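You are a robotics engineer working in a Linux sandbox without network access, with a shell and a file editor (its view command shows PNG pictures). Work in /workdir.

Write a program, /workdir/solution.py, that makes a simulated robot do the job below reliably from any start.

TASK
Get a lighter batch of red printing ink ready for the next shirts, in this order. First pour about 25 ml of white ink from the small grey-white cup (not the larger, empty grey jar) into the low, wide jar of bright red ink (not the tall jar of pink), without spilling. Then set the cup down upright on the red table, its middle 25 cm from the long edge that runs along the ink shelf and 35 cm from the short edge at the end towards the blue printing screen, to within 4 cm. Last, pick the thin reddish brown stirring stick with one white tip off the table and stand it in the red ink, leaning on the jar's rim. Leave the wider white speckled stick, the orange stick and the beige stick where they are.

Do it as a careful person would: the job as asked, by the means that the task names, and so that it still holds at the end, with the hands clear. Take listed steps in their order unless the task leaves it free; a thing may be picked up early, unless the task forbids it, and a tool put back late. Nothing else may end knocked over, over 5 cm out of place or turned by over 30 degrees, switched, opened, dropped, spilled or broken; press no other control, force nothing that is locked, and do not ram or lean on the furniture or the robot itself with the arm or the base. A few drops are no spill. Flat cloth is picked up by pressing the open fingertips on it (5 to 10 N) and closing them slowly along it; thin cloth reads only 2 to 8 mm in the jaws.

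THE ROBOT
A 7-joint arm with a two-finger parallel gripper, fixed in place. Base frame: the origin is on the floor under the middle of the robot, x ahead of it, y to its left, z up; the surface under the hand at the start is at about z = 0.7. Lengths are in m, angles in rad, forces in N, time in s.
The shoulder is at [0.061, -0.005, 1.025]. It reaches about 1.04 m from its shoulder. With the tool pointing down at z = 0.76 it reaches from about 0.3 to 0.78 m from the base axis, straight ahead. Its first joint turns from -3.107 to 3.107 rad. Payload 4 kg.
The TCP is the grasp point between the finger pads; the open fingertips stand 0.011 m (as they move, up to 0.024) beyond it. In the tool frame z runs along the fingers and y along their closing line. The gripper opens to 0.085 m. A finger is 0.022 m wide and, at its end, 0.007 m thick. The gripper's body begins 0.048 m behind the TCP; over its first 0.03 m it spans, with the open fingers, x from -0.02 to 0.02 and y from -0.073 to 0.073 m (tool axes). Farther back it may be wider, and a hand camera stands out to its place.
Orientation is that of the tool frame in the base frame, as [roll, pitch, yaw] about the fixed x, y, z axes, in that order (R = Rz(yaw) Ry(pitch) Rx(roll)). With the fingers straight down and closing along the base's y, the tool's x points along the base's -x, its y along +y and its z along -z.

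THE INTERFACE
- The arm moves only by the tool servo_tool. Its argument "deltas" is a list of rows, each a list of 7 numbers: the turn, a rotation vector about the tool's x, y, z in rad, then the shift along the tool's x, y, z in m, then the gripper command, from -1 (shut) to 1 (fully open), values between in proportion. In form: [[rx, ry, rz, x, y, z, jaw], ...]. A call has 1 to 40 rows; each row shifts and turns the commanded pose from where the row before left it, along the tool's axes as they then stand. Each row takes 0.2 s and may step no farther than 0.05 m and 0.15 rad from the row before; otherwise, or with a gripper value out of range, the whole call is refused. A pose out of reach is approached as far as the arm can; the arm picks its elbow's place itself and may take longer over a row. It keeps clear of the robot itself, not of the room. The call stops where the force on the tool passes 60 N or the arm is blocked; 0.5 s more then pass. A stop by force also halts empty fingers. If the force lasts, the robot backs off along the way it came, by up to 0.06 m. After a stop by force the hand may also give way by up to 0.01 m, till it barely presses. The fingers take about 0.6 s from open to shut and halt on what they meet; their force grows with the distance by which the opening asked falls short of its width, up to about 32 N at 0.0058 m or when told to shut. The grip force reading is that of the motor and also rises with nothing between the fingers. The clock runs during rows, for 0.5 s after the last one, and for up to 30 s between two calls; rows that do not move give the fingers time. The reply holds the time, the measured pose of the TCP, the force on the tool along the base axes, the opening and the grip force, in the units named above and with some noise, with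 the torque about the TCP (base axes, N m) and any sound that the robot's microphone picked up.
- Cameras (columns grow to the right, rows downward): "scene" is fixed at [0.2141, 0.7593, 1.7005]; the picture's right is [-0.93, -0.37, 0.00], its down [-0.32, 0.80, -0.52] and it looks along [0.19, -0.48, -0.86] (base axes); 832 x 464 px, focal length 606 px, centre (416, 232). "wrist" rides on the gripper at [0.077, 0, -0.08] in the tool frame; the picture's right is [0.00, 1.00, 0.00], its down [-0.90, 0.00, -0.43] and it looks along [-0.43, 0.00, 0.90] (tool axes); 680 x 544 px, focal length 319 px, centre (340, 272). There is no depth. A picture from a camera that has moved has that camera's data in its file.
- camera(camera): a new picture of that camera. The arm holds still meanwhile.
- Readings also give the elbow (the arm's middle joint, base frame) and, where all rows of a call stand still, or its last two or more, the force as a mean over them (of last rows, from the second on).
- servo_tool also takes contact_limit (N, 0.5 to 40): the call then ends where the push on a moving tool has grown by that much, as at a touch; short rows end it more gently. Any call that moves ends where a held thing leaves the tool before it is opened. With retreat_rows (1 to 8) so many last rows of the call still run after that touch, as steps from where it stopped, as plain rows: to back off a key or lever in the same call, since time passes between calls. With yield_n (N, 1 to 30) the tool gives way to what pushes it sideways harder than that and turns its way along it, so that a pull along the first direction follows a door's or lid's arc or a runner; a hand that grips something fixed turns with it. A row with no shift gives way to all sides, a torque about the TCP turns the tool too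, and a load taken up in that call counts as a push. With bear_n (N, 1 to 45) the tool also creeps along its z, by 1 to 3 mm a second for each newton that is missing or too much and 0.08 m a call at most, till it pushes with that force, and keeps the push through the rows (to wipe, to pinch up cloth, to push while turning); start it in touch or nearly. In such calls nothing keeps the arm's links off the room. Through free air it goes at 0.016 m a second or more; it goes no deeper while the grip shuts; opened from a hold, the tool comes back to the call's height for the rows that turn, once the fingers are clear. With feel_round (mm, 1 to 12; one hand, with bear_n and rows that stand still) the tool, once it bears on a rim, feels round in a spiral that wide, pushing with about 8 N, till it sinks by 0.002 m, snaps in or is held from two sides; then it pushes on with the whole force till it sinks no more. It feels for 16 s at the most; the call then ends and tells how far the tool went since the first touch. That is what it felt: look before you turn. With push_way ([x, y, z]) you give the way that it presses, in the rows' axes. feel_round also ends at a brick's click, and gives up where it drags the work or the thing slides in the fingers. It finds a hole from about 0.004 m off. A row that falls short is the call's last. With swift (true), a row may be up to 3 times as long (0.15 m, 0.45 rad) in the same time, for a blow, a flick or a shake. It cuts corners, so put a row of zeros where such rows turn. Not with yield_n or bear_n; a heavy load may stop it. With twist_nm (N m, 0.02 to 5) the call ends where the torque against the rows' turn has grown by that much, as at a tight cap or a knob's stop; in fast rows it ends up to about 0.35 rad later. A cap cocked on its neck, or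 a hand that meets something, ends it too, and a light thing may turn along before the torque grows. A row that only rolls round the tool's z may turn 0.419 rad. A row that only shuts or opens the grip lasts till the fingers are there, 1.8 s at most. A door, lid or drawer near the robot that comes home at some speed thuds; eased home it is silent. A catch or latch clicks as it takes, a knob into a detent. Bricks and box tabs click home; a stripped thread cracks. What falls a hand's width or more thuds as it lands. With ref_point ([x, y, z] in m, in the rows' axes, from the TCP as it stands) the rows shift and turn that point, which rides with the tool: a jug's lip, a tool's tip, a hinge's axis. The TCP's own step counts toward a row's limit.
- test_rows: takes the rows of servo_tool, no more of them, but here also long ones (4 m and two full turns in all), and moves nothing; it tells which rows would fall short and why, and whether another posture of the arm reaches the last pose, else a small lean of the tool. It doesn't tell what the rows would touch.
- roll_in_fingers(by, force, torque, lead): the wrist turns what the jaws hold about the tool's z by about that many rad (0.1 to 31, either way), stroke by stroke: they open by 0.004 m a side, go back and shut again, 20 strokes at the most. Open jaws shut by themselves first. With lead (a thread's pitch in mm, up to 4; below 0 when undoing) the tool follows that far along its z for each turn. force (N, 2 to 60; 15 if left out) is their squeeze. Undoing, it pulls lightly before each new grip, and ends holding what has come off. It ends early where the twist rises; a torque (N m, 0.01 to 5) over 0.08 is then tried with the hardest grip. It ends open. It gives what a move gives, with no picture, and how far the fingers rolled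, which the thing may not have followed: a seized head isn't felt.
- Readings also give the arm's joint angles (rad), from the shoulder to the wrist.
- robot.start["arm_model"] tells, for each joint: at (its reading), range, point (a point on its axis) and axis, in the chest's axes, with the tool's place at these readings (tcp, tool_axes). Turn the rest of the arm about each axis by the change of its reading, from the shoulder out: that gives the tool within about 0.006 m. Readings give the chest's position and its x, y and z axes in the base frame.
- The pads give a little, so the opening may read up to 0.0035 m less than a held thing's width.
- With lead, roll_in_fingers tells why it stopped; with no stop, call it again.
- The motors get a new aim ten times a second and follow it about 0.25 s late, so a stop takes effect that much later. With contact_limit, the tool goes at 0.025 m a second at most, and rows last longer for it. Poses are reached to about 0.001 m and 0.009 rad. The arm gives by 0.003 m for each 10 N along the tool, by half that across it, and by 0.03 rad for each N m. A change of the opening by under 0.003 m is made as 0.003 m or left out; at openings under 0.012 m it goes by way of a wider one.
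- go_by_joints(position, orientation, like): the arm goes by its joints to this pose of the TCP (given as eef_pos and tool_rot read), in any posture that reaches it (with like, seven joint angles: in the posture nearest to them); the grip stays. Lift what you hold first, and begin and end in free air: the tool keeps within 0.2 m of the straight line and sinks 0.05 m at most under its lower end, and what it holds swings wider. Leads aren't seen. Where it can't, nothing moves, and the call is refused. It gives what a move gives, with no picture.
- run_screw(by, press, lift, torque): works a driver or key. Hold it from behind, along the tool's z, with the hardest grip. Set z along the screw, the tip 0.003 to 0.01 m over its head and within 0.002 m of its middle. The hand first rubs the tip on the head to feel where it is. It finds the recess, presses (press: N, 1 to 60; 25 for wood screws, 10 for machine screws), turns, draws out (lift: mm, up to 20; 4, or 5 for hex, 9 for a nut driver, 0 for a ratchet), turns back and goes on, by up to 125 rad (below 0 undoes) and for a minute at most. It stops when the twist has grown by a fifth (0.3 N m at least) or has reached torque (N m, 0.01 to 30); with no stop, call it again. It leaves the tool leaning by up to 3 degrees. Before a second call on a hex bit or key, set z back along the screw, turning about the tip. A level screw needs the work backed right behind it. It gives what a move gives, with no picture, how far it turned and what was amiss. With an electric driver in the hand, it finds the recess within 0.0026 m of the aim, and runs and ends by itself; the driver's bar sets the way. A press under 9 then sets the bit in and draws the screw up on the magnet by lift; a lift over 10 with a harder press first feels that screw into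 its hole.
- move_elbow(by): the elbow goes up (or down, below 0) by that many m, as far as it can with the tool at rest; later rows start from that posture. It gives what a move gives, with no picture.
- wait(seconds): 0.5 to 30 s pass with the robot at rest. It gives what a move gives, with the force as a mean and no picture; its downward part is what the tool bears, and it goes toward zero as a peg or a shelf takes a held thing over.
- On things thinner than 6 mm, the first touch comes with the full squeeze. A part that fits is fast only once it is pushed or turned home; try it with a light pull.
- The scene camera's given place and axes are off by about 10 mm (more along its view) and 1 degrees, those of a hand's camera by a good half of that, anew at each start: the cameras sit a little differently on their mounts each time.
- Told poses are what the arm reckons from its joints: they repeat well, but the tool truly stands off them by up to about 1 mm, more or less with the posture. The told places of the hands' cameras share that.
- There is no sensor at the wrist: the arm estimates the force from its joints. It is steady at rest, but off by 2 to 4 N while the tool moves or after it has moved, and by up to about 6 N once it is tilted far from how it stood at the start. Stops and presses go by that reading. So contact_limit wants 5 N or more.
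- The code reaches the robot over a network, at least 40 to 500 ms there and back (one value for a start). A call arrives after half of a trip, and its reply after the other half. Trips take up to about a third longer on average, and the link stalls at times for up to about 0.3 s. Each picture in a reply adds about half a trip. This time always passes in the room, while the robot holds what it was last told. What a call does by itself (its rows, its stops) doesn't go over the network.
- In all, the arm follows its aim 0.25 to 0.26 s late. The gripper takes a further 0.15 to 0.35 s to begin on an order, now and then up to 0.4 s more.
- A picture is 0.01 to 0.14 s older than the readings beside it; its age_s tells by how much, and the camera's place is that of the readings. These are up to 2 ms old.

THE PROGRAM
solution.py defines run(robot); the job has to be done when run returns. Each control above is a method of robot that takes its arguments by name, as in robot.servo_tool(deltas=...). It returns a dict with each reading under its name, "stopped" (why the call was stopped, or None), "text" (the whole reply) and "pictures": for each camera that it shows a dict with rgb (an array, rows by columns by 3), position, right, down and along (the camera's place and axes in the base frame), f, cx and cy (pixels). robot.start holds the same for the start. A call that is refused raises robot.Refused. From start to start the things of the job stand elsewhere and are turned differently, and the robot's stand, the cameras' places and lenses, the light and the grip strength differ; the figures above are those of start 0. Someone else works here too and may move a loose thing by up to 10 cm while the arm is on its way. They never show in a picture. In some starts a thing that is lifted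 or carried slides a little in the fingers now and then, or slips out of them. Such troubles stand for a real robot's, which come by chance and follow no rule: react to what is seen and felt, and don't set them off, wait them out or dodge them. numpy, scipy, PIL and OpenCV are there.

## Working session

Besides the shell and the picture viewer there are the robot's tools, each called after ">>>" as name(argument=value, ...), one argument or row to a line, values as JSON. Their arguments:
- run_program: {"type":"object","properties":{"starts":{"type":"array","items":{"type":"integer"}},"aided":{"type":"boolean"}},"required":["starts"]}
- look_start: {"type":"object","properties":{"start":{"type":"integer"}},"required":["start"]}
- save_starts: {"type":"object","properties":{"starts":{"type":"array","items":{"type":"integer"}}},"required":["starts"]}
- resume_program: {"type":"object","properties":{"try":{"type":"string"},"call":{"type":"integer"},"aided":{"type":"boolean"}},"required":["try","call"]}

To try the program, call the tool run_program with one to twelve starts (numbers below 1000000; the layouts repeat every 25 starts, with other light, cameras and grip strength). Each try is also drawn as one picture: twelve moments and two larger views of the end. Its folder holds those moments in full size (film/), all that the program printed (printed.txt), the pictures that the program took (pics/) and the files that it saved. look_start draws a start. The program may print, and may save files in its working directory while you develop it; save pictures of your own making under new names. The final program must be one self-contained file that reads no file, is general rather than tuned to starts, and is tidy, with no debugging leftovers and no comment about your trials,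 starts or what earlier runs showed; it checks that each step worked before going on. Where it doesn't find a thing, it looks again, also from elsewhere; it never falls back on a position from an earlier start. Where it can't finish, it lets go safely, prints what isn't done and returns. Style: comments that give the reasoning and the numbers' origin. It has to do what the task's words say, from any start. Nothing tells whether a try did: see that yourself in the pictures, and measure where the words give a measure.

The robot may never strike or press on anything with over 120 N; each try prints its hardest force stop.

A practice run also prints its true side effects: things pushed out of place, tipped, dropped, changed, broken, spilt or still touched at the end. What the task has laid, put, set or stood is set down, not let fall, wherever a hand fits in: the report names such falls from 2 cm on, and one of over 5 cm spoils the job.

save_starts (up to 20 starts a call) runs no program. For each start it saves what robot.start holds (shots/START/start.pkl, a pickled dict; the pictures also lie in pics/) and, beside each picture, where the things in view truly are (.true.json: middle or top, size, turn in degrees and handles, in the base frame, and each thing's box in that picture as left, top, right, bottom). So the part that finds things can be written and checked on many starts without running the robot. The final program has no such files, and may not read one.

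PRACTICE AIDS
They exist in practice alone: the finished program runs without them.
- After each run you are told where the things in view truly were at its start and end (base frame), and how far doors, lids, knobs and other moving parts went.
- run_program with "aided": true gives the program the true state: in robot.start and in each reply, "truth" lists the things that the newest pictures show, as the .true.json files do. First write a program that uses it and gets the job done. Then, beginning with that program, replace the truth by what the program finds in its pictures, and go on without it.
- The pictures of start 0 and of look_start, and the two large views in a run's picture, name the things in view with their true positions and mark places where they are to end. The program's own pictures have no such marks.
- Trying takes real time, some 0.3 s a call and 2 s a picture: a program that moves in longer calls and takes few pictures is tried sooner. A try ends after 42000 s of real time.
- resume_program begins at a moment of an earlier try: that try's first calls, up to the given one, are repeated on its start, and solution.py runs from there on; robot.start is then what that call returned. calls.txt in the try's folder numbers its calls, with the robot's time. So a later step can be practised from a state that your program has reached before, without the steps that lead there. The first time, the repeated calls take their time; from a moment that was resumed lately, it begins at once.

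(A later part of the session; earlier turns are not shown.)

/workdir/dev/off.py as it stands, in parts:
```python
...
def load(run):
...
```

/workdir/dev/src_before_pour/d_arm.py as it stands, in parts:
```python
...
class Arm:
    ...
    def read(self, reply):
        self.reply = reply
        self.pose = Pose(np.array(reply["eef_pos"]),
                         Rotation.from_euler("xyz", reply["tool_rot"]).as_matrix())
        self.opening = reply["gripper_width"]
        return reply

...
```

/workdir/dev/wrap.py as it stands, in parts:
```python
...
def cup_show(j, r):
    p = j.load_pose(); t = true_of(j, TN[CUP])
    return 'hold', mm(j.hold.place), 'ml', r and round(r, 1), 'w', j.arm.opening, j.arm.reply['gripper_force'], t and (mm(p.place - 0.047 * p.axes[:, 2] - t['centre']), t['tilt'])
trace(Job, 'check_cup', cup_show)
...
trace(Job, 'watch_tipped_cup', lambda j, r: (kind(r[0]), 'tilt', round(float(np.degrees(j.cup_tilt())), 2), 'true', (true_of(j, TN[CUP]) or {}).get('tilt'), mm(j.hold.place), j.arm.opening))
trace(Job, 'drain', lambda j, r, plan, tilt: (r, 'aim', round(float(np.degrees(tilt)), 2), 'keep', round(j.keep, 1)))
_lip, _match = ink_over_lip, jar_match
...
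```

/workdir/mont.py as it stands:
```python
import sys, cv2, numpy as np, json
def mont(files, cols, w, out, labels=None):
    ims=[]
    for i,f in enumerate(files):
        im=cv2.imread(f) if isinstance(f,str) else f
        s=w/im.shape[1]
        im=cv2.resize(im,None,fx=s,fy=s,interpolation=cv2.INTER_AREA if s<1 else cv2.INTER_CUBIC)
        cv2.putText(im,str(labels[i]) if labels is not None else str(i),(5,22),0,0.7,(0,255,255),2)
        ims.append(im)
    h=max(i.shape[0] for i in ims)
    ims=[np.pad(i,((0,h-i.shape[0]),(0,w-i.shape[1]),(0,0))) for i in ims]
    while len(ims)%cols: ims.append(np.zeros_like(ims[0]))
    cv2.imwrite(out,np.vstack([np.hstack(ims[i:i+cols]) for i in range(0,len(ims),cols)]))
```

>>> run_program(
  starts=[53,100,101,102,104,105,106,107,108,109,110,111],
  aided=true,
)

```text
start 53: the program ran to its end; ended at 202 s after 101 calls; force stops 0; side effects: none; picture: runs/021_start53/film.png
truly, at the start (base frame, m): white mixing cup middle [0.348, -0.009, 0.747], turned -161.0 degrees; red ink jar middle [0.506, -0.102, 0.743], turned -138.0 degrees; folding table top [0.47, -0.15, 0.7], turned -90.0 degrees; stirring stick middle [0.362, -0.36, 0.702], turned -90.0 degrees; red jar top [0.506, -0.102, 0.704], turned -138.0 degrees; stirring stick middle [0.758, -0.093, 0.811], turned 134.0 degrees; pink jar middle [0.72, 0.006, 0.778], turned -90.0 degrees; green jar middle [0.747, -0.103, 0.78], turned -90.0 degrees; empty grey jar middle [0.643, 0.215, 0.766], turned -90.0 degrees; blue jar middle [0.788, -0.205, 0.778], turned -90.0 degrees; sponge middle [0.322, 0.135, 0.718]; paper sheet middle [0.335, 0.122, 0.7], its own corners [[0.215, 0.129, 0.7], [0.304, 0.006, 0.7], [0.455, 0.115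, 0.7], [0.366, 0.238, 0.7]], 100% lying open; stirring stick middle [0.74, -0.306, 0.757], turned -131.0 degrees
truly, at the end (base frame, m): white mixing cup middle [0.599, -0.269, 0.747], turned 85.0 degrees; red ink jar middle [0.506, -0.102, 0.743], turned -138.0 degrees; folding table top [0.47, -0.15, 0.7], turned -90.0 degrees; stirring stick middle [0.468, -0.108, 0.776], turned -85.0 degrees; red jar top [0.506, -0.102, 0.704], turned -138.0 degrees; stirring stick middle [0.758, -0.093, 0.811], turned 134.0 degrees; pink jar middle [0.72, 0.006, 0.778], turned -90.0 degrees; green jar middle [0.747, -0.103, 0.78], turned -90.0 degrees; sponge middle [0.322, 0.135, 0.718]; paper sheet middle [0.335, 0.122, 0.7], its own corners [[0.215, 0.129, 0.7], [0.304, 0.006, 0.7], [0.455, 0.115, 0.7], [0.366, 0.238, 0.7]], 100% lying open; blue jar middle [0.788, -0.205, 0.778], turned -90.0 degrees; stirring stick middle [0.74, -0.306, 0.757], turned -131.0 degrees; empty grey jar middle [0.643, 0.215, 0.766], turned -90.0 degrees
end at 201.9 calls 93 low elbow 1.253

start 100: the program ran to its end; ended at 210 s after 97 calls; force stops 0; side effects: none; picture: runs/021_start100/film.png
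truly, at the start (base frame, m): white mixing cup middle [0.32, 0.491, 0.747], turned 142.0 degrees; red ink jar middle [0.453, 0.38, 0.743], turned 81.0 degrees; folding table top [0.474, 0.262, 0.7], turned -45.0 degrees; stirring stick middle [0.546, 0.037, 0.702], turned -45.0 degrees; oil pouch middle [0.809, 0.127, 0.802], turned -45.0 degrees
truly, at the end (base frame, m): white mixing cup middle [0.653, 0.266, 0.747], turned 118.0 degrees; red ink jar middle [0.453, 0.38, 0.743], turned 81.0 degrees; folding table top [0.474, 0.262, 0.7], turned -45.0 degrees; stirring stick middle [0.42, 0.4, 0.776], turned -118.0 degrees; red jar top [0.453, 0.38, 0.704], turned 81.0 degrees; pink jar middle [0.54, 0.549, 0.778], turned -45.0 degrees; stirring stick middle [0.637, 0.506, 0.811], turned 179.0 degrees; green jar middle [0.636, 0.491, 0.78], turned -45.0 degrees; sponge middle [0.168, 0.358, 0.718]; paper sheet middle [0.186, 0.359, 0.7], its own corners [[0.096, 0.279, 0.7], [0.246, 0.255, 0.7], [0.276, 0.438, 0.7], [0.125, 0.462, 0.7]], 100% lying open; empty grey jar middle [0.338, 0.642, 0.766], turned -45.0 degrees; blue jar middle [0.738, 0.448, 0.778], turned -45.0 degrees; stirring stick middle [0.775, 0.342, 0.757], turned -86.0 degrees
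end at 209.8 calls 93 low elbow 1.14

start 101: the program ran to its end; ended at 191 s after 97 calls; force stops 0; side effects: none; picture: runs/021_start101/film.png
truly, at the start (base frame, m): white mixing cup middle [0.342, 0.516, 0.747], turned -41.0 degrees; red ink jar middle [0.418, 0.387, 0.743], turned -141.0 degrees; folding table top [0.403, 0.333, 0.7], turned -45.0 degrees; stirring stick middle [0.475, 0.108, 0.702], turned -45.0 degrees; sponge middle [0.097, 0.429, 0.718]; paper sheet middle [0.115, 0.429, 0.7], its own corners [[0.026, 0.349, 0.7], [0.176, 0.326, 0.7], [0.205, 0.509, 0.7], [0.055, 0.533, 0.7]], 100% lying open; open mixing tub middle [0.01, 0.612, 0.748], turned -45.0 degrees
truly, at the end (base frame, m): white mixing cup middle [0.583, 0.338, 0.747], turned -39.0 degrees; red ink jar middle [0.418, 0.387, 0.743], turned -141.0 degrees; folding table top [0.403, 0.333, 0.7], turned -45.0 degrees; stirring stick middle [0.38, 0.39, 0.776], turned -96.0 degrees; red jar top [0.418, 0.387, 0.704], turned -141.0 degrees; stirring stick middle [0.566, 0.577, 0.811], turned 179.0 degrees; green jar middle [0.565, 0.562, 0.78], turned -45.0 degrees; pink jar middle [0.469, 0.62, 0.778], turned -45.0 degrees; blue jar middle [0.667, 0.519, 0.778], turned -45.0 degrees; stirring stick middle [0.704, 0.413, 0.757], turned -86.0 degrees; paper sheet middle [0.115, 0.429, 0.7], its own corners [[0.026, 0.349, 0.7], [0.176, 0.326, 0.7], [0.205, 0.509, 0.7], [0.055, 0.533, 0.7]], 100% lying open; sponge middle [0.097, 0.429, 0.718]; oil pouch middle [0.739, 0.198, 0.802], turned -45.0 degrees; empty grey jar middle [0.267, 0.713, 0.766], turned -45.0 degrees; yellow mixing cup middle [0.747, 0.417, 0.729], turned -45.0 degrees
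end at 190.8 calls 93 low elbow 1.219

start 102: the program ran to its end; ended at 239 s after 137 calls; force stops 0; side effects: none; picture: runs/021_start102/film.png
truly, at the start (base frame, m): white mixing cup middle [0.414, 0.419, 0.747], turned 52.0 degrees; red ink jar middle [0.624, 0.405, 0.743], turned -70.0 degrees; folding table top [0.58, 0.297, 0.7], turned -45.0 degrees; stirring stick middle [0.652, 0.073, 0.702], turned -45.0 degrees; red jar top [0.624, 0.405, 0.704], turned -70.0 degrees
truly, at the end (base frame, m): white mixing cup middle [0.759, 0.302, 0.747], turned 38.0 degrees; red ink jar middle [0.624, 0.405, 0.743], turned -70.0 degrees; folding table top [0.58, 0.297, 0.7], turned -45.0 degrees; stirring stick middle [0.597, 0.432, 0.776], turned -139.0 degrees; red jar top [0.624, 0.405, 0.704], turned -70.0 degrees; stirring stick middle [0.743, 0.542, 0.811], turned 179.0 degrees; pink jar middle [0.646, 0.584, 0.778], turned -45.0 degrees; green jar middle [0.742, 0.526, 0.78], turned -45.0 degrees; blue jar middle [0.843, 0.483, 0.778], turned -45.0 degrees; stirring stick middle [0.881, 0.378, 0.757], turned -86.0 degrees; empty grey jar middle [0.444, 0.678, 0.766], turned -45.0 degrees; paper sheet middle [0.292, 0.394, 0.7], its own corners [[0.202, 0.314, 0.7], [0.352, 0.29, 0.7], [0.381, 0.474, 0.7], [0.231, 0.498, 0.7]], 100% lying open; sponge middle [0.274, 0.394, 0.718]; yellow mixing cup middle [0.924, 0.382, 0.729], turned -45.0 degrees; oil pouch middle [0.915, 0.163, 0.802], turned -45.0 degrees
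Setback: the arm did not get there (stopped in row 7: the held thing left the tool; the commanded pose is now the measured one).
Setback: the arm did not get there (stopped in row 6: the held thing left the tool; the commanded pose is now the measured one).
end at 238.8 calls 129 low elbow 1.219

start 104: the program ran to its end; ended at 198 s after 118 calls; force stops 0; side effects: none; picture: runs/021_start104/film.png
truly, at the start (base frame, m): white mixing cup middle [0.565, 0.543, 0.747], turned 36.0 degrees; red ink jar middle [0.68, 0.412, 0.743], turned 73.0 degrees; folding table top [0.615, 0.333, 0.7], turned -45.0 degrees; stirring stick middle [0.688, 0.108, 0.702], turned -45.0 degrees; sponge middle [0.309, 0.429, 0.718]; paper sheet middle [0.327, 0.429, 0.7], its own corners [[0.238, 0.349, 0.7], [0.388, 0.326, 0.7], [0.417, 0.509, 0.7], [0.267, 0.533, 0.7]], 100% lying open; open mixing tub middle [0.222, 0.612, 0.748], turned -45.0 degrees
truly, at the end (base frame, m): white mixing cup middle [0.805, 0.338, 0.747], turned -12.0 degrees; red ink jar middle [0.68, 0.412, 0.743], turned 73.0 degrees; folding table top [0.615, 0.333, 0.7], turned -45.0 degrees; stirring stick middle [0.658, 0.444, 0.776], turned -150.0 degrees; red jar top [0.68, 0.412, 0.704], turned 73.0 degrees; stirring stick middle [0.778, 0.577, 0.811], turned 179.0 degrees; green jar middle [0.778, 0.562, 0.78], turned -45.0 degrees; pink jar middle [0.681, 0.62, 0.778], turned -45.0 degrees; blue jar middle [0.879, 0.519, 0.778], turned -45.0 degrees; stirring stick middle [0.916, 0.413, 0.757], turned -86.0 degrees; yellow mixing cup middle [0.959, 0.417, 0.729], turned -45.0 degrees; oil pouch middle [0.951, 0.198, 0.802], turned -45.0 degrees; empty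 grey jar middle [0.479, 0.713, 0.766], turned -45.0 degrees; paper sheet middle [0.327, 0.429, 0.7], its own corners [[0.238, 0.349, 0.7], [0.388, 0.326, 0.7], [0.417, 0.509, 0.7], [0.267, 0.533, 0.7]], 100% lying open; sponge middle [0.309, 0.429, 0.718]
Setback: the arm did not get there (stopped in row 11: the held thing left the tool; the commanded pose is now the measured one).
end at 198.3 calls 113 low elbow 1.1781

start 105: the program ran to its end; ended at 207 s after 113 calls; force stops 0; side effects: none; picture: runs/021_start105/film.png
truly, at the start (base frame, m): white mixing cup middle [0.268, 0.329, 0.747], turned -146.0 degrees; red ink jar middle [0.447, 0.422, 0.743], turned 35.0 degrees; folding table top [0.403, 0.333, 0.7], turned -45.0 degrees; stirring stick middle [0.475, 0.108, 0.702], turned -45.0 degrees; red jar top [0.447, 0.422, 0.704], turned 35.0 degrees
truly, at the end (base frame, m): white mixing cup middle [0.587, 0.344, 0.747], turned -116.0 degrees; red ink jar middle [0.447, 0.422, 0.743], turned 35.0 degrees; folding table top [0.403, 0.333, 0.7], turned -45.0 degrees; stirring stick middle [0.415, 0.443, 0.776], turned -128.0 degrees; red jar top [0.447, 0.422, 0.704], turned 35.0 degrees; stirring stick middle [0.566, 0.577, 0.811], turned 179.0 degrees; green jar middle [0.565, 0.562, 0.78], turned -45.0 degrees; pink jar middle [0.469, 0.62, 0.778], turned -45.0 degrees; blue jar middle [0.667, 0.519, 0.778], turned -45.0 degrees; stirring stick middle [0.704, 0.413, 0.757], turned -86.0 degrees; yellow mixing cup middle [0.747, 0.417, 0.729], turned -45.0 degrees; empty grey jar middle [0.267, 0.713, 0.766], turned -45.0 degrees; paper sheet middle [0.115, 0.429, 0.7], its own corners [[0.026, 0.349,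 0.7], [0.176, 0.326, 0.7], [0.205, 0.509, 0.7], [0.055, 0.533, 0.7]], 100% lying open; sponge middle [0.097, 0.429, 0.718]; oil pouch middle [0.739, 0.198, 0.802], turned -45.0 degrees
Setback: the stick is not where it was.
end at 207.2 calls 107 low elbow 1.1702

start 106: the program ran to its end; ended at 202 s after 102 calls; force stops 0; side effects: none; picture: runs/021_start106/film.png
truly, at the start (base frame, m): white mixing cup middle [0.592, 0.132, 0.747], turned -8.0 degrees; red ink jar middle [0.498, -0.067, 0.743], turned 147.0 degrees; folding table top [0.47, -0.1, 0.7], turned -90.0 degrees; stirring stick middle [0.362, -0.31, 0.702], turned -90.0 degrees; red jar top [0.498, -0.067, 0.704], turned 147.0 degrees; oil pouch middle [0.612, -0.433, 0.802], turned -90.0 degrees
truly, at the end (base frame, m): white mixing cup middle [0.598, -0.221, 0.747], turned -31.0 degrees; red ink jar middle [0.498, -0.067, 0.743], turned 147.0 degrees; folding table top [0.47, -0.1, 0.7], turned -90.0 degrees; stirring stick middle [0.46, -0.062, 0.776], turned -102.0 degrees; red jar top [0.498, -0.067, 0.704], turned 147.0 degrees; stirring stick middle [0.758, -0.043, 0.811], turned 134.0 degrees; pink jar middle [0.72, 0.056, 0.778], turned -90.0 degrees; green jar middle [0.747, -0.053, 0.78], turned -90.0 degrees; sponge middle [0.322, 0.185, 0.718]; paper sheet middle [0.335, 0.172, 0.7], its own corners [[0.215, 0.179, 0.7], [0.304, 0.056, 0.7], [0.455, 0.165, 0.7], [0.366, 0.288, 0.7]], 100% lying open; blue jar middle [0.788, -0.155, 0.778], turned -90.0 degrees; stirring stick middle [0.74, -0.256, 0.757], turned -131.0 degrees; empty grey jar middle [0.643, 0.265, 0.766], turned -90.0 degrees
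Setback: the arm did not get there (out of reach).
end at 201.4 calls 97 low elbow 1.2621

start 107: the program ran to its end; ended at 250 s after 153 calls; force stops 0; side effects: none; picture: runs/021_start107/film.png
truly, at the start (base frame, m): white mixing cup middle [0.345, 0.389, 0.747], turned 46.0 degrees; red ink jar middle [0.524, 0.346, 0.743], turned 64.0 degrees; folding table top [0.474, 0.262, 0.7], turned -45.0 degrees; stirring stick middle [0.546, 0.037, 0.702], turned -45.0 degrees; sponge middle [0.168, 0.359, 0.718]; paper sheet middle [0.186, 0.359, 0.7], its own corners [[0.096, 0.279, 0.7], [0.246, 0.255, 0.7], [0.275, 0.439, 0.7], [0.125, 0.462, 0.7]], 100% lying open; open mixing tub middle [0.081, 0.541, 0.748], turned -45.0 degrees; empty grey jar middle [0.338, 0.642, 0.766], turned -45.0 degrees; pink jar middle [0.54, 0.549, 0.778], turned -45.0 degrees; stirring stick middle [0.637, 0.507, 0.811], turned 179.0 degrees; flat stick middle [-0.003, 0.517, 0.702], turned 46.0 degrees
truly, at the end (base frame, m): white mixing cup middle [0.337, 0.391, 0.747], turned 55.0 degrees; red ink jar middle [0.524, 0.346, 0.743], turned 64.0 degrees; folding table top [0.474, 0.262, 0.7], turned -45.0 degrees; stirring stick middle [0.546, 0.037, 0.702], turned -45.0 degrees; pink jar middle [0.54, 0.549, 0.778], turned -45.0 degrees; sponge middle [0.168, 0.359, 0.718]; paper sheet middle [0.186, 0.359, 0.7], its own corners [[0.096, 0.279, 0.7], [0.246, 0.255, 0.7], [0.275, 0.439, 0.7], [0.125, 0.462, 0.7]], 100% lying open; stirring stick middle [0.637, 0.507, 0.811], turned 179.0 degrees; empty grey jar middle [0.338, 0.642, 0.766], turned -45.0 degrees; green jar middle [0.636, 0.491, 0.78], turned -45.0 degrees; open mixing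 tub middle [0.081, 0.541, 0.748], turned -45.0 degrees; blue jar middle [0.737, 0.448, 0.778], turned -45.0 degrees
Setback: the red jar is not where it was.
Setback: the red jar is not where it was.
Setback: the red jar is not where it was.
Setback: the red jar is not where it was.
Setback: the cup's lip is not over the red jar.
Setback: the cup has slid too far down in the fingers to be tipped.
Setback: the arm did not get there (stopped in row 7: the held thing left the tool; the commanded pose is now the measured one).
Setback: the red jar is not where it was.
Stopped: the red jar is not where it was. Not done: pouring the white ink, setting the cup down, standing the stick in the ink.
end at 250.2 calls 144 low elbow 1.1809

start 108: the program ran to its end; ended at 249 s after 123 calls; force stops 0; side effects: none; picture: runs/021_start108/film.png
truly, at the start (base frame, m): white mixing cup middle [0.365, 0.2, 0.747], turned -40.0 degrees; red ink jar middle [0.498, 0.359, 0.743], turned 22.0 degrees; folding table top [0.474, 0.262, 0.7], turned -45.0 degrees; stirring stick middle [0.546, 0.037, 0.702], turned -45.0 degrees; red jar top [0.498, 0.359, 0.704], turned 22.0 degrees; stirring stick middle [0.637, 0.507, 0.811], turned 179.0 degrees; green jar middle [0.636, 0.491, 0.78], turned -45.0 degrees; pink jar middle [0.54, 0.549, 0.778], turned -45.0 degrees; blue jar middle [0.737, 0.448, 0.778], turned -45.0 degrees; stirring stick middle [0.775, 0.342, 0.757], turned -86.0 degrees; sponge middle [0.168, 0.359, 0.718]; paper sheet middle [0.186, 0.359, 0.7], its own corners [[0.096, 0.279, 0.7], [0.246, 0.255, 0.7], [0.275, 0.439, 0.7], [0.125, 0.462, 0.7]], 100% lying open; oil pouch middle [0.809, 0.127, 0.802], turned -45.0 degrees
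truly, at the end (base frame, m): white mixing cup middle [0.658, 0.275, 0.747], turned 19.0 degrees; red ink jar middle [0.498, 0.359, 0.743], turned 22.0 degrees; folding table top [0.474, 0.262, 0.7], turned -45.0 degrees; stirring stick middle [0.467, 0.38, 0.776], turned -122.0 degrees; red jar top [0.498, 0.359, 0.704], turned 22.0 degrees; stirring stick middle [0.637, 0.507, 0.811], turned 179.0 degrees; pink jar middle [0.54, 0.549, 0.778], turned -45.0 degrees; green jar middle [0.636, 0.491, 0.78], turned -45.0 degrees; blue jar middle [0.737, 0.448, 0.778], turned -45.0 degrees; stirring stick middle [0.775, 0.342, 0.757], turned -86.0 degrees; empty grey jar middle [0.338, 0.642, 0.766], turned -45.0 degrees; paper sheet middle [0.186, 0.359, 0.7], its own corners [[0.096, 0.279, 0.7], [0.246, 0.255, 0.7], [0.275, 0.439, 0.7], [0.125, 0.462, 0.7]], 100% lying open; sponge middle [0.168, 0.359, 0.718]; yellow mixing cup middle [0.818, 0.346, 0.729], turned -45.0 degrees
Setback: the cup does not sit in the fingers as it should.
end at 248.3 calls 118 low elbow 1.1411

start 109: the program ran to its end; ended at 192 s after 98 calls; force stops 0; side effects: none; picture: runs/021_start109/film.png
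truly, at the start (base frame, m): white mixing cup middle [0.346, 0.564, 0.747], turned -133.0 degrees; red ink jar middle [0.423, 0.457, 0.743], turned -147.0 degrees; folding table top [0.368, 0.368, 0.7], turned -45.0 degrees; stirring stick middle [0.44, 0.143, 0.702], turned -45.0 degrees; red jar top [0.423, 0.457, 0.704], turned -147.0 degrees; sponge middle [0.062, 0.465, 0.718]; paper sheet middle [0.08, 0.465, 0.7], its own corners [[-0.01, 0.385, 0.7], [0.14, 0.361, 0.7], [0.17, 0.545, 0.7], [0.019, 0.568, 0.7]], 100% lying open; stirring stick middle [0.531, 0.612, 0.811], turned 179.0 degrees; pink jar middle [0.434, 0.655, 0.778], turned -45.0 degrees; green jar middle [0.53, 0.597, 0.78], turned -45.0 degrees
truly, at the end (base frame, m): white mixing cup middle [0.551, 0.383, 0.747], turned -67.0 degrees; red ink jar middle [0.423, 0.457, 0.743], turned -147.0 degrees; folding table top [0.368, 0.368, 0.7], turned -45.0 degrees; stirring stick middle [0.391, 0.477, 0.776], turned -126.0 degrees; red jar top [0.423, 0.457, 0.704], turned -147.0 degrees; stirring stick middle [0.531, 0.612, 0.811], turned 179.0 degrees; green jar middle [0.53, 0.597, 0.78], turned -45.0 degrees; pink jar middle [0.434, 0.655, 0.778], turned -45.0 degrees; blue jar middle [0.631, 0.554, 0.778], turned -45.0 degrees; stirring stick middle [0.669, 0.448, 0.757], turned -86.0 degrees; yellow mixing cup middle [0.712, 0.452, 0.729], turned -45.0 degrees; oil pouch middle [0.703, 0.233, 0.802], turned -45.0 degrees; empty grey jar middle [0.232, 0.748, 0.766], turned -45.0 degrees; paper sheet middle [0.08, 0.465, 0.7], its own corners [[-0.01, 0.385, 0.7], [0.14, 0.361, 0.7], [0.17, 0.545, 0.7], [0.019, 0.568, 0.7]], 100% lying open; sponge middle [0.062, 0.465, 0.718]
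end at 191.2 calls 93 low elbow 1.2269

start 110: the program ran to its end; ended at 252 s after 147 calls; force stops 0; side effects: none; picture: runs/021_start110/film.png
truly, at the start (base frame, m): white mixing cup middle [0.286, 0.52, 0.747], turned 152.0 degrees; red ink jar middle [0.462, 0.384, 0.743], turned -10.0 degrees; folding table top [0.474, 0.262, 0.7], turned -45.0 degrees; stirring stick middle [0.546, 0.037, 0.702], turned -45.0 degrees; sponge middle [0.168, 0.359, 0.718]; open mixing tub middle [0.081, 0.541, 0.748], turned -45.0 degrees; paper sheet middle [0.186, 0.359, 0.7], its own corners [[0.096, 0.279, 0.7], [0.246, 0.255, 0.7], [0.275, 0.439, 0.7], [0.125, 0.462, 0.7]], 100% lying open; empty grey jar middle [0.338, 0.642, 0.766], turned -45.0 degrees; flat stick middle [-0.003, 0.517, 0.702], turned 46.0 degrees
truly, at the end (base frame, m): white mixing cup middle [0.286, 0.521, 0.747], turned 166.0 degrees; red ink jar middle [0.462, 0.384, 0.743], turned -10.0 degrees; folding table top [0.474, 0.262, 0.7], turned -45.0 degrees; stirring stick middle [0.546, 0.037, 0.702], turned -45.0 degrees; red jar top [0.462, 0.384, 0.704], turned -10.0 degrees; empty grey jar middle [0.338, 0.642, 0.766], turned -45.0 degrees; open mixing tub middle [0.081, 0.541, 0.748], turned -45.0 degrees; sponge middle [0.168, 0.359, 0.718]; paper sheet middle [0.186, 0.359, 0.7], its own corners [[0.096, 0.279, 0.7], [0.246, 0.255, 0.7], [0.275, 0.439, 0.7], [0.125, 0.462, 0.7]], 100% lying open; pink jar middle [0.54, 0.549, 0.778], turned -45.0 degrees; spray head middle [0.169, 0.821, 0.788], turned -45.0 degrees; sprayer trigger middle [0.148, 0.842, 0.819], turned to -0.0 degrees (shut 0.0, open 20.0); stirring stick middle [0.637,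 0.507, 0.811], turned 179.0 degrees; flat stick middle [-0.003, 0.517, 0.702], turned 46.0 degrees; spray bottle middle [0.176, 0.813, 0.757], turned -45.0 degrees; green jar middle [0.636, 0.491, 0.78], turned -45.0 degrees
truly, parts that move: sprayer trigger turns from 0 (shut) to 20 (open) degrees: -0 at the start, -0 to -0 on the way, -0 at the end
Setback: the cup's lip is not over the red jar.
Setback: the cup's lip is not over the red jar.
Setback: the cup's lip is not over the red jar.
Setback: the cup's lip is not over the red jar.
Setback: the ink in the tipped cup cannot be made out.
Setback: the cup's lip is not over the red jar.
Setback: the ink in the tipped cup cannot be made out.
Setback: the ink in the tipped cup cannot be made out.
Stopped: the ink in the tipped cup cannot be made out. Not done: pouring the white ink, setting the cup down, standing the stick in the ink.
end at 252.3 calls 139 low elbow 1.0879

start 111: the program ran to its end; ended at 199 s after 115 calls; force stops 0; side effects: none; picture: runs/021_start111/film.png
truly, at the start (base frame, m): white mixing cup middle [0.322, 0.401, 0.747], turned -42.0 degrees; red ink jar middle [0.551, 0.419, 0.743], turned -83.0 degrees; folding table top [0.474, 0.332, 0.7], turned -45.0 degrees; stirring stick middle [0.546, 0.108, 0.702], turned -45.0 degrees; red jar top [0.551, 0.419, 0.704], turned -83.0 degrees
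truly, at the end (base frame, m): white mixing cup middle [0.664, 0.329, 0.747], turned 24.0 degrees; red ink jar middle [0.551, 0.42, 0.743], turned -83.0 degrees; folding table top [0.474, 0.332, 0.7], turned -45.0 degrees; stirring stick middle [0.524, 0.447, 0.776], turned -135.0 degrees; red jar top [0.551, 0.42, 0.704], turned -83.0 degrees; stirring stick middle [0.637, 0.577, 0.811], turned 179.0 degrees; green jar middle [0.636, 0.561, 0.78], turned -45.0 degrees; pink jar middle [0.54, 0.619, 0.778], turned -45.0 degrees; blue jar middle [0.738, 0.518, 0.778], turned -45.0 degrees; stirring stick middle [0.775, 0.413, 0.757], turned -86.0 degrees; yellow mixing cup middle [0.818, 0.416, 0.729], turned -45.0 degrees; oil pouch middle [0.809, 0.197, 0.802], turned -45.0 degrees; empty grey jar middle [0.338, 0.713, 0.766], turned -45.0 degrees; paper sheet middle [0.186, 0.429, 0.7], its own corners [[0.096, 0.349, 0.7], [0.246, 0.325, 0.7], [0.276, 0.509, 0.7], [0.125, 0.533, 0.7]], 100% lying open
Setback: the red jar is not where it was.
Setback: the red jar is not where it was.
end at 198.5 calls 109 low elbow 1.1312
```

```bash
cd /workdir; sed -i "s/'ml', r and round(r, 1)/'ml', r and round(float(r), 1)/; s/round(j.keep, 1)/round(float(j.keep), 1)/" dev/wrap.py; for s in 107 110 111; do echo == $s; sed -n '/find_spot/,$p' runs/021_start$s/trace.txt | sed 's/np.float64//; s/check_cup: (.hold., /cc /; s/watch_tipped_cup:/W/' | cut -c1-135 | head -42; done
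```

```text
== 107
[49.3] find_spot: ('uv', [120.8, 141.6], 'half', [593.5, 308.3])
[68.8] see: ('cup', 0.0, [-0.9, 1.2, 0.6])
[68.8] choose: ('take the cup', [-1], 'az', 52, 'room', 20.1, 'stretch', 0.0)
[72.3] see: ('cup', 0.5, [-1.3, 1.2, 0.6])
[77.7] see: ('cup', 0.5, [-0.8, 1.2, 0.6])
[83.2] cc [-0.6, -0.5, -21.1], 'ml', (140.1), 'w', 0.078, 41.1, ([-0.9, 0.6, 0.6], 0))
[86.5] cc [-0.5, -0.9, -21.4], 'ml', (140.5), 'w', 0.078, 40.8, ([-1.0, 0.8, 1.1], 0))
[86.5] choose: ('pour', [-6, -20], 'az', 36, 'room', 30.1, 'stretch', 0.0)
[88.7] cc [-0.6, -0.5, -21.1], 'ml', (140.2), 'w', 0.078, 41.2, ([-0.9, 1.3, 0.8], 0))
[88.7] see: ('red jar', 0.5, [-1.3, 1.2, 1.2])
[91.4] see: ('red jar', None, [-1.3, 1.2, 1.2])
[95.6] choose: ('pour', [-6, -20], 'az', 36, 'room', 30.3, 'stretch', 0.0)
[97.9] cc [-0.9, -0.4, -21.2], 'ml', None, 'w', 0.078, 41.2, ([-0.7, 1.0, 0.9], 0))
[97.9] see: ('red jar', 0.2, [-1.4, 1.0, 1.2])
[100.8] see: ('red jar', None, [-1.4, 1.0, 1.2])
[105.1] choose: ('pour', [-6, -20], 'az', 36, 'room', 30.5, 'stretch', 0.0)
[107.5] cc [-0.7, -0.7, -21.0], 'ml', None, 'w', 0.078, 41.1, ([-0.7, 0.5, 0.1], 0))
[107.5] see: ('red jar', 0.0, [-1.4, 1.0, 1.2])
[110.3] see: ('red jar', None, [-1.4, 1.0, 1.2])
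[114.5] choose: ('pour', [-6, -20], 'az', 36, 'room', 30.3, 'stretch', 0.0)
[116.9] cc [-1.5, -0.7, -19.3], 'ml', None, 'w', 0.0772, 38.9, ([-2.6, 1.3, 0.7], 3))
[116.9] see: ('red jar', 0.1, [-1.3, 1.1, 1.2])
[119.6] see: ('red jar', None, [-1.3, 1.1, 1.2])
[123.8] choose: ('pour', [-6, -20], 'az', 36, 'room', 31.1, 'stretch', 0.0)
[126.2] cc [-0.7, -0.6, -15.9], 'ml', None, 'w', 0.0772, 38.6, ([-3.5, 1.9, 0.6], 5))
[126.2] see: ('red jar', 0.2, [-1.2, 1.2, 1.2])
[129.0] see: ('red jar', 0.5, [-0.7, 1.0, 1.2])
   match 0.97[130.6] W ('paste', 'tilt', 47.49, 'true', 47, [0.4, -0.4, -9.2], 0.0772)
   match 0.94[132.6] W ('paste', 'tilt', 74.71, 'true', 75, [0.4, -0.7, -9.1], 0.0772)
[138.4] choose: ('pour', [-16, -20], 'az', 36, 'room', 29.3, 'stretch', 0.0)
[140.8] cc [2.3, -0.7, -4.0], 'ml', None, 'w', 0.0772, 38.3, ([-1.8, 1.5, 0.5], 2))
[146.3] stop in pour/reach_jar/put_back/feel: stopped in row 12: the force on the tool changed by as much  [0.3467, 0.3904, 0.7907]
[164.8] see: ('cup', 2.6, [-1.0, 1.1, 0.0])
[164.8] choose: ('take the cup', [-2], 'az', 51, 'room', 22.3, 'stretch', 0.0)
[168.3] see: ('cup', 0.2, [-1.2, 1.2, 0.0])
[173.7] see: ('cup', 0.8, [-0.5, 1.0, 0.0])
[179.1] cc [1.0, -0.6, -21.1], 'ml', None, 'w', 0.0775, 40.7, ([-1.2, 0.6, 0.6], 0))
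[181.3] stop in attempt/pour/take_cup/move: stopped in row 7: the held thing left the tool; the commande [0.348, 0.3904, 0.8332]
[196.9] see: ('cup', 9.5, [-0.4, 1.4, 0.0])
[196.9] choose: ('take the cup', [149], 'az', 45, 'room', 30.7, 'stretch', 0.0)
[202.2] see: ('cup', 0.8, [-0.5, 0.6, 0.0])
[207.6] see: ('cup', 0.7, [-1.0, 1.1, 0.0])
== 110
[54.3] find_spot: ('uv', [117.7, 141.4], 'half', [590.8, 308.1])
[75.3] see: ('cup', 0.2, [0.4, 1.0, 0.3])
[75.3] choose: ('take the cup', [61], 'az', 61, 'room', 41.7, 'stretch', 0.0)
[78.6] see: ('cup', 0.1, [0.4, 0.9, 0.3])
[84.3] see: ('cup', 0.5, [0.5, 1.4, 0.3])
[90.4] cc [0.1, -0.6, -20.7], 'ml', (141.4), 'w', 0.0802, 39.6, ([-0.1, 1.5, 0.5], 0))
[94.0] cc [1.7, -1.4, -19.8], 'ml', (141.7), 'w', 0.0802, 38.8, ([0.4, 1.1, 0.7], 1))
[94.0] choose: ('pour', [0, -20], 'az', 42, 'room', 27.7, 'stretch', 0.0)
[102.2] cc [2.2, -1.4, -19.8], 'ml', (141.7), 'w', 0.0802, 38.7, ([0.1, 1.0, 0.5], 0))
[102.2] see: ('red jar', 0.6, [-0.1, 1.3, 0.8])
[105.8] see: ('red jar', 0.5, [-0.5, 1.0, 0.8])
   match 0.99[107.9] W ('paste', 'tilt', 54.92, 'true', 55, [1.5, -0.1, -19.4], 0.0802)
   match 0.96[109.9] W ('paste', 'tilt', 70.12, 'true', 71, [1.3, -0.1, -17.3], 0.0794)
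   lip 0.0   match 0.98[112.1] W ('paste', 'tilt', 75.42, 'true', 76, [1.5, -0.7, -18.8], 0.0794)
[118.6] choose: ('pour', [0, -20], 'az', 42, 'room', 28.1, 'stretch', 0.0)
[121.4] cc [2.4, -0.9, -19.3], 'ml', None, 'w', 0.079, 35.7, ([-1.3, 0.3, 0.1], 2))
[121.4] see: ('red jar', 0.1, [-0.4, 0.9, 0.8])
[125.0] see: ('red jar', 0.2, [-0.4, 1.1, 0.8])
   match 0.99[127.1] W ('paste', 'tilt', 52.36, 'true', 54, [1.5, -1.0, -18.6], 0.079)
   match 0.9[129.6] W ('paste', 'tilt', 73.71, 'true', 75, [1.9, -1.3, -18.9], 0.079)
[136.2] choose: ('pour', [0, -20], 'az', 42, 'room', 27.5, 'stretch', 2.9)
[138.9] cc [1.4, -1.1, -19.7], 'ml', None, 'w', 0.079, 36.1, ([1.1, 0.9, 0.5], 1))
[138.9] see: ('red jar', 0.3, [-0.1, 0.9, 0.8])
[142.6] see: ('red jar', 0.5, [-0.5, 0.9, 0.8])
   match 0.98[144.7] W ('paste', 'tilt', 53.99, 'true', 57, [1.2, -0.6, -19.7], 0.079)
   match 0.91[146.9] W ('paste', 'tilt', 73.78, 'true', 76, [1.3, -0.8, -18.4], 0.079)
[153.2] choose: ('pour', [-10, -20], 'az', 43, 'room', 28.3, 'stretch', 0.0)
[156.0] cc [1.5, -0.8, -20.0], 'ml', None, 'w', 0.079, 35.8, ([1.7, 0.2, 0.4], 3))
[156.0] see: ('red jar', 0.1, [-0.5, 0.9, 0.8])
[159.7] see: ('red jar', 0.5, [-0.6, 1.3, 0.8])
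   match 0.97[161.8] W ('paste', 'tilt', 53.66, 'true', 58, [1.5, -0.9, -19.3], 0.079)
   match 0.9[164.0] W ('paste', 'tilt', 73.77, 'true', 78, [1.1, -0.9, -18.7], 0.079)
[170.4] choose: ('pour', [-10, -20], 'az', 43, 'room', 28.5, 'stretch', 0.0)
[173.2] cc [1.6, -0.8, -20.4], 'ml', None, 'w', 0.079, 36.2, ([2.5, 0.5, 0.9], 4))
[173.2] see: ('red jar', 0.4, [-0.4, 1.0, 0.8])
[176.8] see: ('red jar', 0.2, [-0.6, 1.0, 0.8])
   match 0.98[178.8] W (None, 'tilt', 54.92, 'true', 53, [1.6, -0.8, -20.4], 0.0771)
[184.9] choose: ('pour', [-10, -20], 'az', 43, 'room', 27.4, 'stretch', 0.0)
[187.7] cc [7.0, -0.9, -16.6], 'ml', None, 'w', 0.0771, 38.9, ([-1.5, 1.6, -0.4], 2))
[187.7] see: ('red jar', 0.1, [-0.6, 0.9, 0.8])
[191.5] see: ('red jar', 0.4, [-0.3, 1.1, 0.8])
   match 0.98[194.4] W ('paste', 'tilt', 49.83, 'true', 53, [5.1, -1.3, -17.8], 0.0771)
== 111
[49.4] find_spot: ('uv', [120.0, 137.8], 'half', [591.8, 306.4])
[68.3] see: ('cup', 0.3, [-1.0, 0.0, -0.9])
[68.3] choose: ('take the cup', [11], 'az', 54, 'room', 19.5, 'stretch', 0.0)
[71.6] see: ('cup', 0.4, [-0.6, 0.1, -0.9])
[76.9] see: ('cup', 0.5, [-0.1, 0.3, -0.9])
[81.9] cc [-0.1, -1.0, -21.7], 'ml', (151.2), 'w', 0.0796, 37.3, ([-0.8, 0.4, -0.4], 0))
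[85.2] cc [-0.1, -1.3, -21.7], 'ml', (150.6), 'w', 0.0796, 38.0, ([-0.5, 0.5, -0.9], 0))
[85.2] choose: ('pour', [-23, -20], 'az', 40, 'room', 29.5, 'stretch', 0.0)
[88.3] cc [0.1, -0.3, -21.6], 'ml', (150.6), 'w', 0.0796, 37.8, ([0.2, 0.8, -0.5], 0))
[88.3] see: ('red jar', 0.2, [-0.5, 0.3, 0.2])
[90.9] see: ('red jar', None, [-0.5, 0.3, 0.2])
[95.0] choose: ('pour', [-23, -20], 'az', 40, 'room', 29.7, 'stretch', 0.0)
[97.3] cc [-0.1, -0.3, -22.0], 'ml', None, 'w', 0.0796, 37.4, ([0.2, 0.3, -0.5], 0))
[97.3] see: ('red jar', 0.1, [-0.4, 0.3, 0.2])
[99.9] see: ('red jar', None, [-0.4, 0.3, 0.2])
[104.0] choose: ('pour', [-23, -20], 'az', 40, 'room', 29.9, 'stretch', 0.0)
[106.3] cc [-0.1, -0.5, -21.8], 'ml', (179.8), 'w', 0.0796, 37.4, ([0.9, -0.2, -0.6], 0))
[106.3] see: ('red jar', 0.4, [-0.8, 0.4, 0.2])
[109.2] see: ('red jar', 0.4, [-1.2, 0.4, 0.2])
   match 0.93[110.9] W ('paste', 'tilt', 53.48, 'true', 57, [-0.4, -0.3, -20.9], 0.0796)
   match 0.78[112.5] W ('paste', 'tilt', 72.03, 'true', 76, [-0.5, -0.1, -21.0], 0.0796)
   lip 7.8   match 0.83[113.9] W ('paste', 'tilt', 73.01, 'true', 77, [-0.7, -0.2, -20.7], 0.0796)
   lip 6.4   match 0.8[115.5] W ('paste', 'tilt', 73.58, 'true', 77, [-1.1, 0.1, -20.8], 0.0796)
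   lip 6.0   lip 4.6[123.2] drain: (np.True_, 'aim', 73.35, 'keep', (125.6))
[129.2] choose: ('set the cup down', [[6.5, -11.3, 0.0], 77], 'az', 27, 'room', 31.6, 'stretch', 0.0)
[135.1] cc [-1.3, -1.4, -21.7], 'ml', None, 'w', 0.0796, 37.0, ([-0.7, 2.4, -1.2], 4))
[137.3] cc [-1.4, -1.0, -21.7], 'ml', None, 'w', 0.0796, 37.3, ([-0.7, 2.2, -1.0], 4))
[140.1] stop in _run_code/attempt/set_cup_down/feel: stopped in row 9: the force on the tool changed by as much a [0.6642, 0.3316, 0.77
[151.6] see: ('cup', 4.2, [-1.1, 0.1, 0.0])
[151.6] search_stick: ([-1.5, -0.7, -2.0], 45.0, -45.0)
[154.0] search_stick: ([-1.1, -0.8, -2.0], 44.9, -45.0)
[154.0] choose: ('take the stick', [], 'az', 8, 'room', 154.6, 'stretch', 0.0)
[164.3] stop in attempt/stand_stick/take_stick/feel: stopped in row 8: the force on the tool changed by as much a [0.5077, 0.0696, 0.72
[169.9] choose: ('stand the stick in the jar', [-53, 0], 'az', 42, 'room', 26.9, 'stretch', 8.3)
[175.4] see: ('red jar', 0.3, [-1.0, 0.6, 0.2])
[198.5] see: ('red jar', 0.4, [-1.3, -0.2, 0.2])
```

```bash
cd /workdir; cat > t57.py <<'E'
exec(open('dev/off.py').read())
from mont import mont
ims=[];lab=[]
for r in ('021_start110','021_start100','021_start101','021_start104','021_start106','021_start109'):
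    V,S,m=load(r)
    d=[v for v in V if 'drain' in v.tag][:4]; k=[i for i,v in enumerate(V) if 'drain' in v.tag][-1]
    for v in [d[1],d[3],V[k+1],V[-1]]: ims.append(cv2.cvtColor(v.rgb.astype(np.uint8),cv2.COLOR_RGB2BGR)); lab.append(r[9:]+' '+str(v.read['t']))
mont(ims,4,420,'v/a.png',lab)
E
python t57.py; grep -h -E "stop in|REFUSED|test_rows" runs/021_start{106,108,105,102,104}/trace.txt | cut -c1-190 | grep -v "feel: stopped"; grep -B3 -A3 "not where\|search_stick" runs/021_start105/trace.txt | cut -c1-150 | tail -14
```

```text
REFUSED go_by_joints fan/look_towards/look_from/jump it found no way there; nothing moved
REFUSED go_by_joints fan/look_towards/look_from/jump it found no way there; nothing moved
REFUSED go_by_joints fan/look_towards/look_from/jump it found no way there; nothing moved
[152.2] stop in attempt/stand_stick/take_stick/move: stopped in row 7: the held thing left the tool; the commande [0.613, 0.0346, 0.7891]
[181.0] stop in attempt/stand_stick/take_stick/move: stopped in row 6: the held thing left the tool; the commande [0.6112, 0.0332, 0.7745]
[142.7] stop in attempt/stand_stick/take_stick/move: stopped in row 11: the held thing left the tool; the command [0.6478, 0.0698, 0.8258]
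[122.7] check_cup: ('hold', [0.1, 1.5, -19.6], 'ml', None, 'w', 0.08, 37.0, ([-0.2, -1.4, 0.6], 0))
[125.8] stop in _run_code/attempt/set_cup_down/feel: stopped in row 11: the force on the tool changed by as much  [0.5862, 0.3453, 0.7747]
[137.5] see: ('cup', 1.6, [0.3, -1.5, 0.0])
[137.5] search_stick: ([-0.2, -1.9, -2.0], 45.2, -45.0)
[140.0] search_stick: ([0.0, -2.7, -2.0], 45.1, -45.0)
[140.0] choose: ('take the stick', [], 'az', 9, 'room', 162.6, 'stretch', 0.0)
[162.9] search_stick: ([-0.1, -2.0, -2.0], 40.1, -50.0)
[162.9] choose: ('take the stick', [], 'az', -1, 'room', 115.8, 'stretch', 0.0)
[173.8] stop in attempt/stand_stick/take_stick/feel: stopped in row 8: the force on the tool changed by as much a [0.4915, -0.0076, 0.7235]
[179.6] choose: ('stand the stick in the jar', [-37, 0], 'az', 49, 'room', 26.1, 'stretch', 0.0)
```

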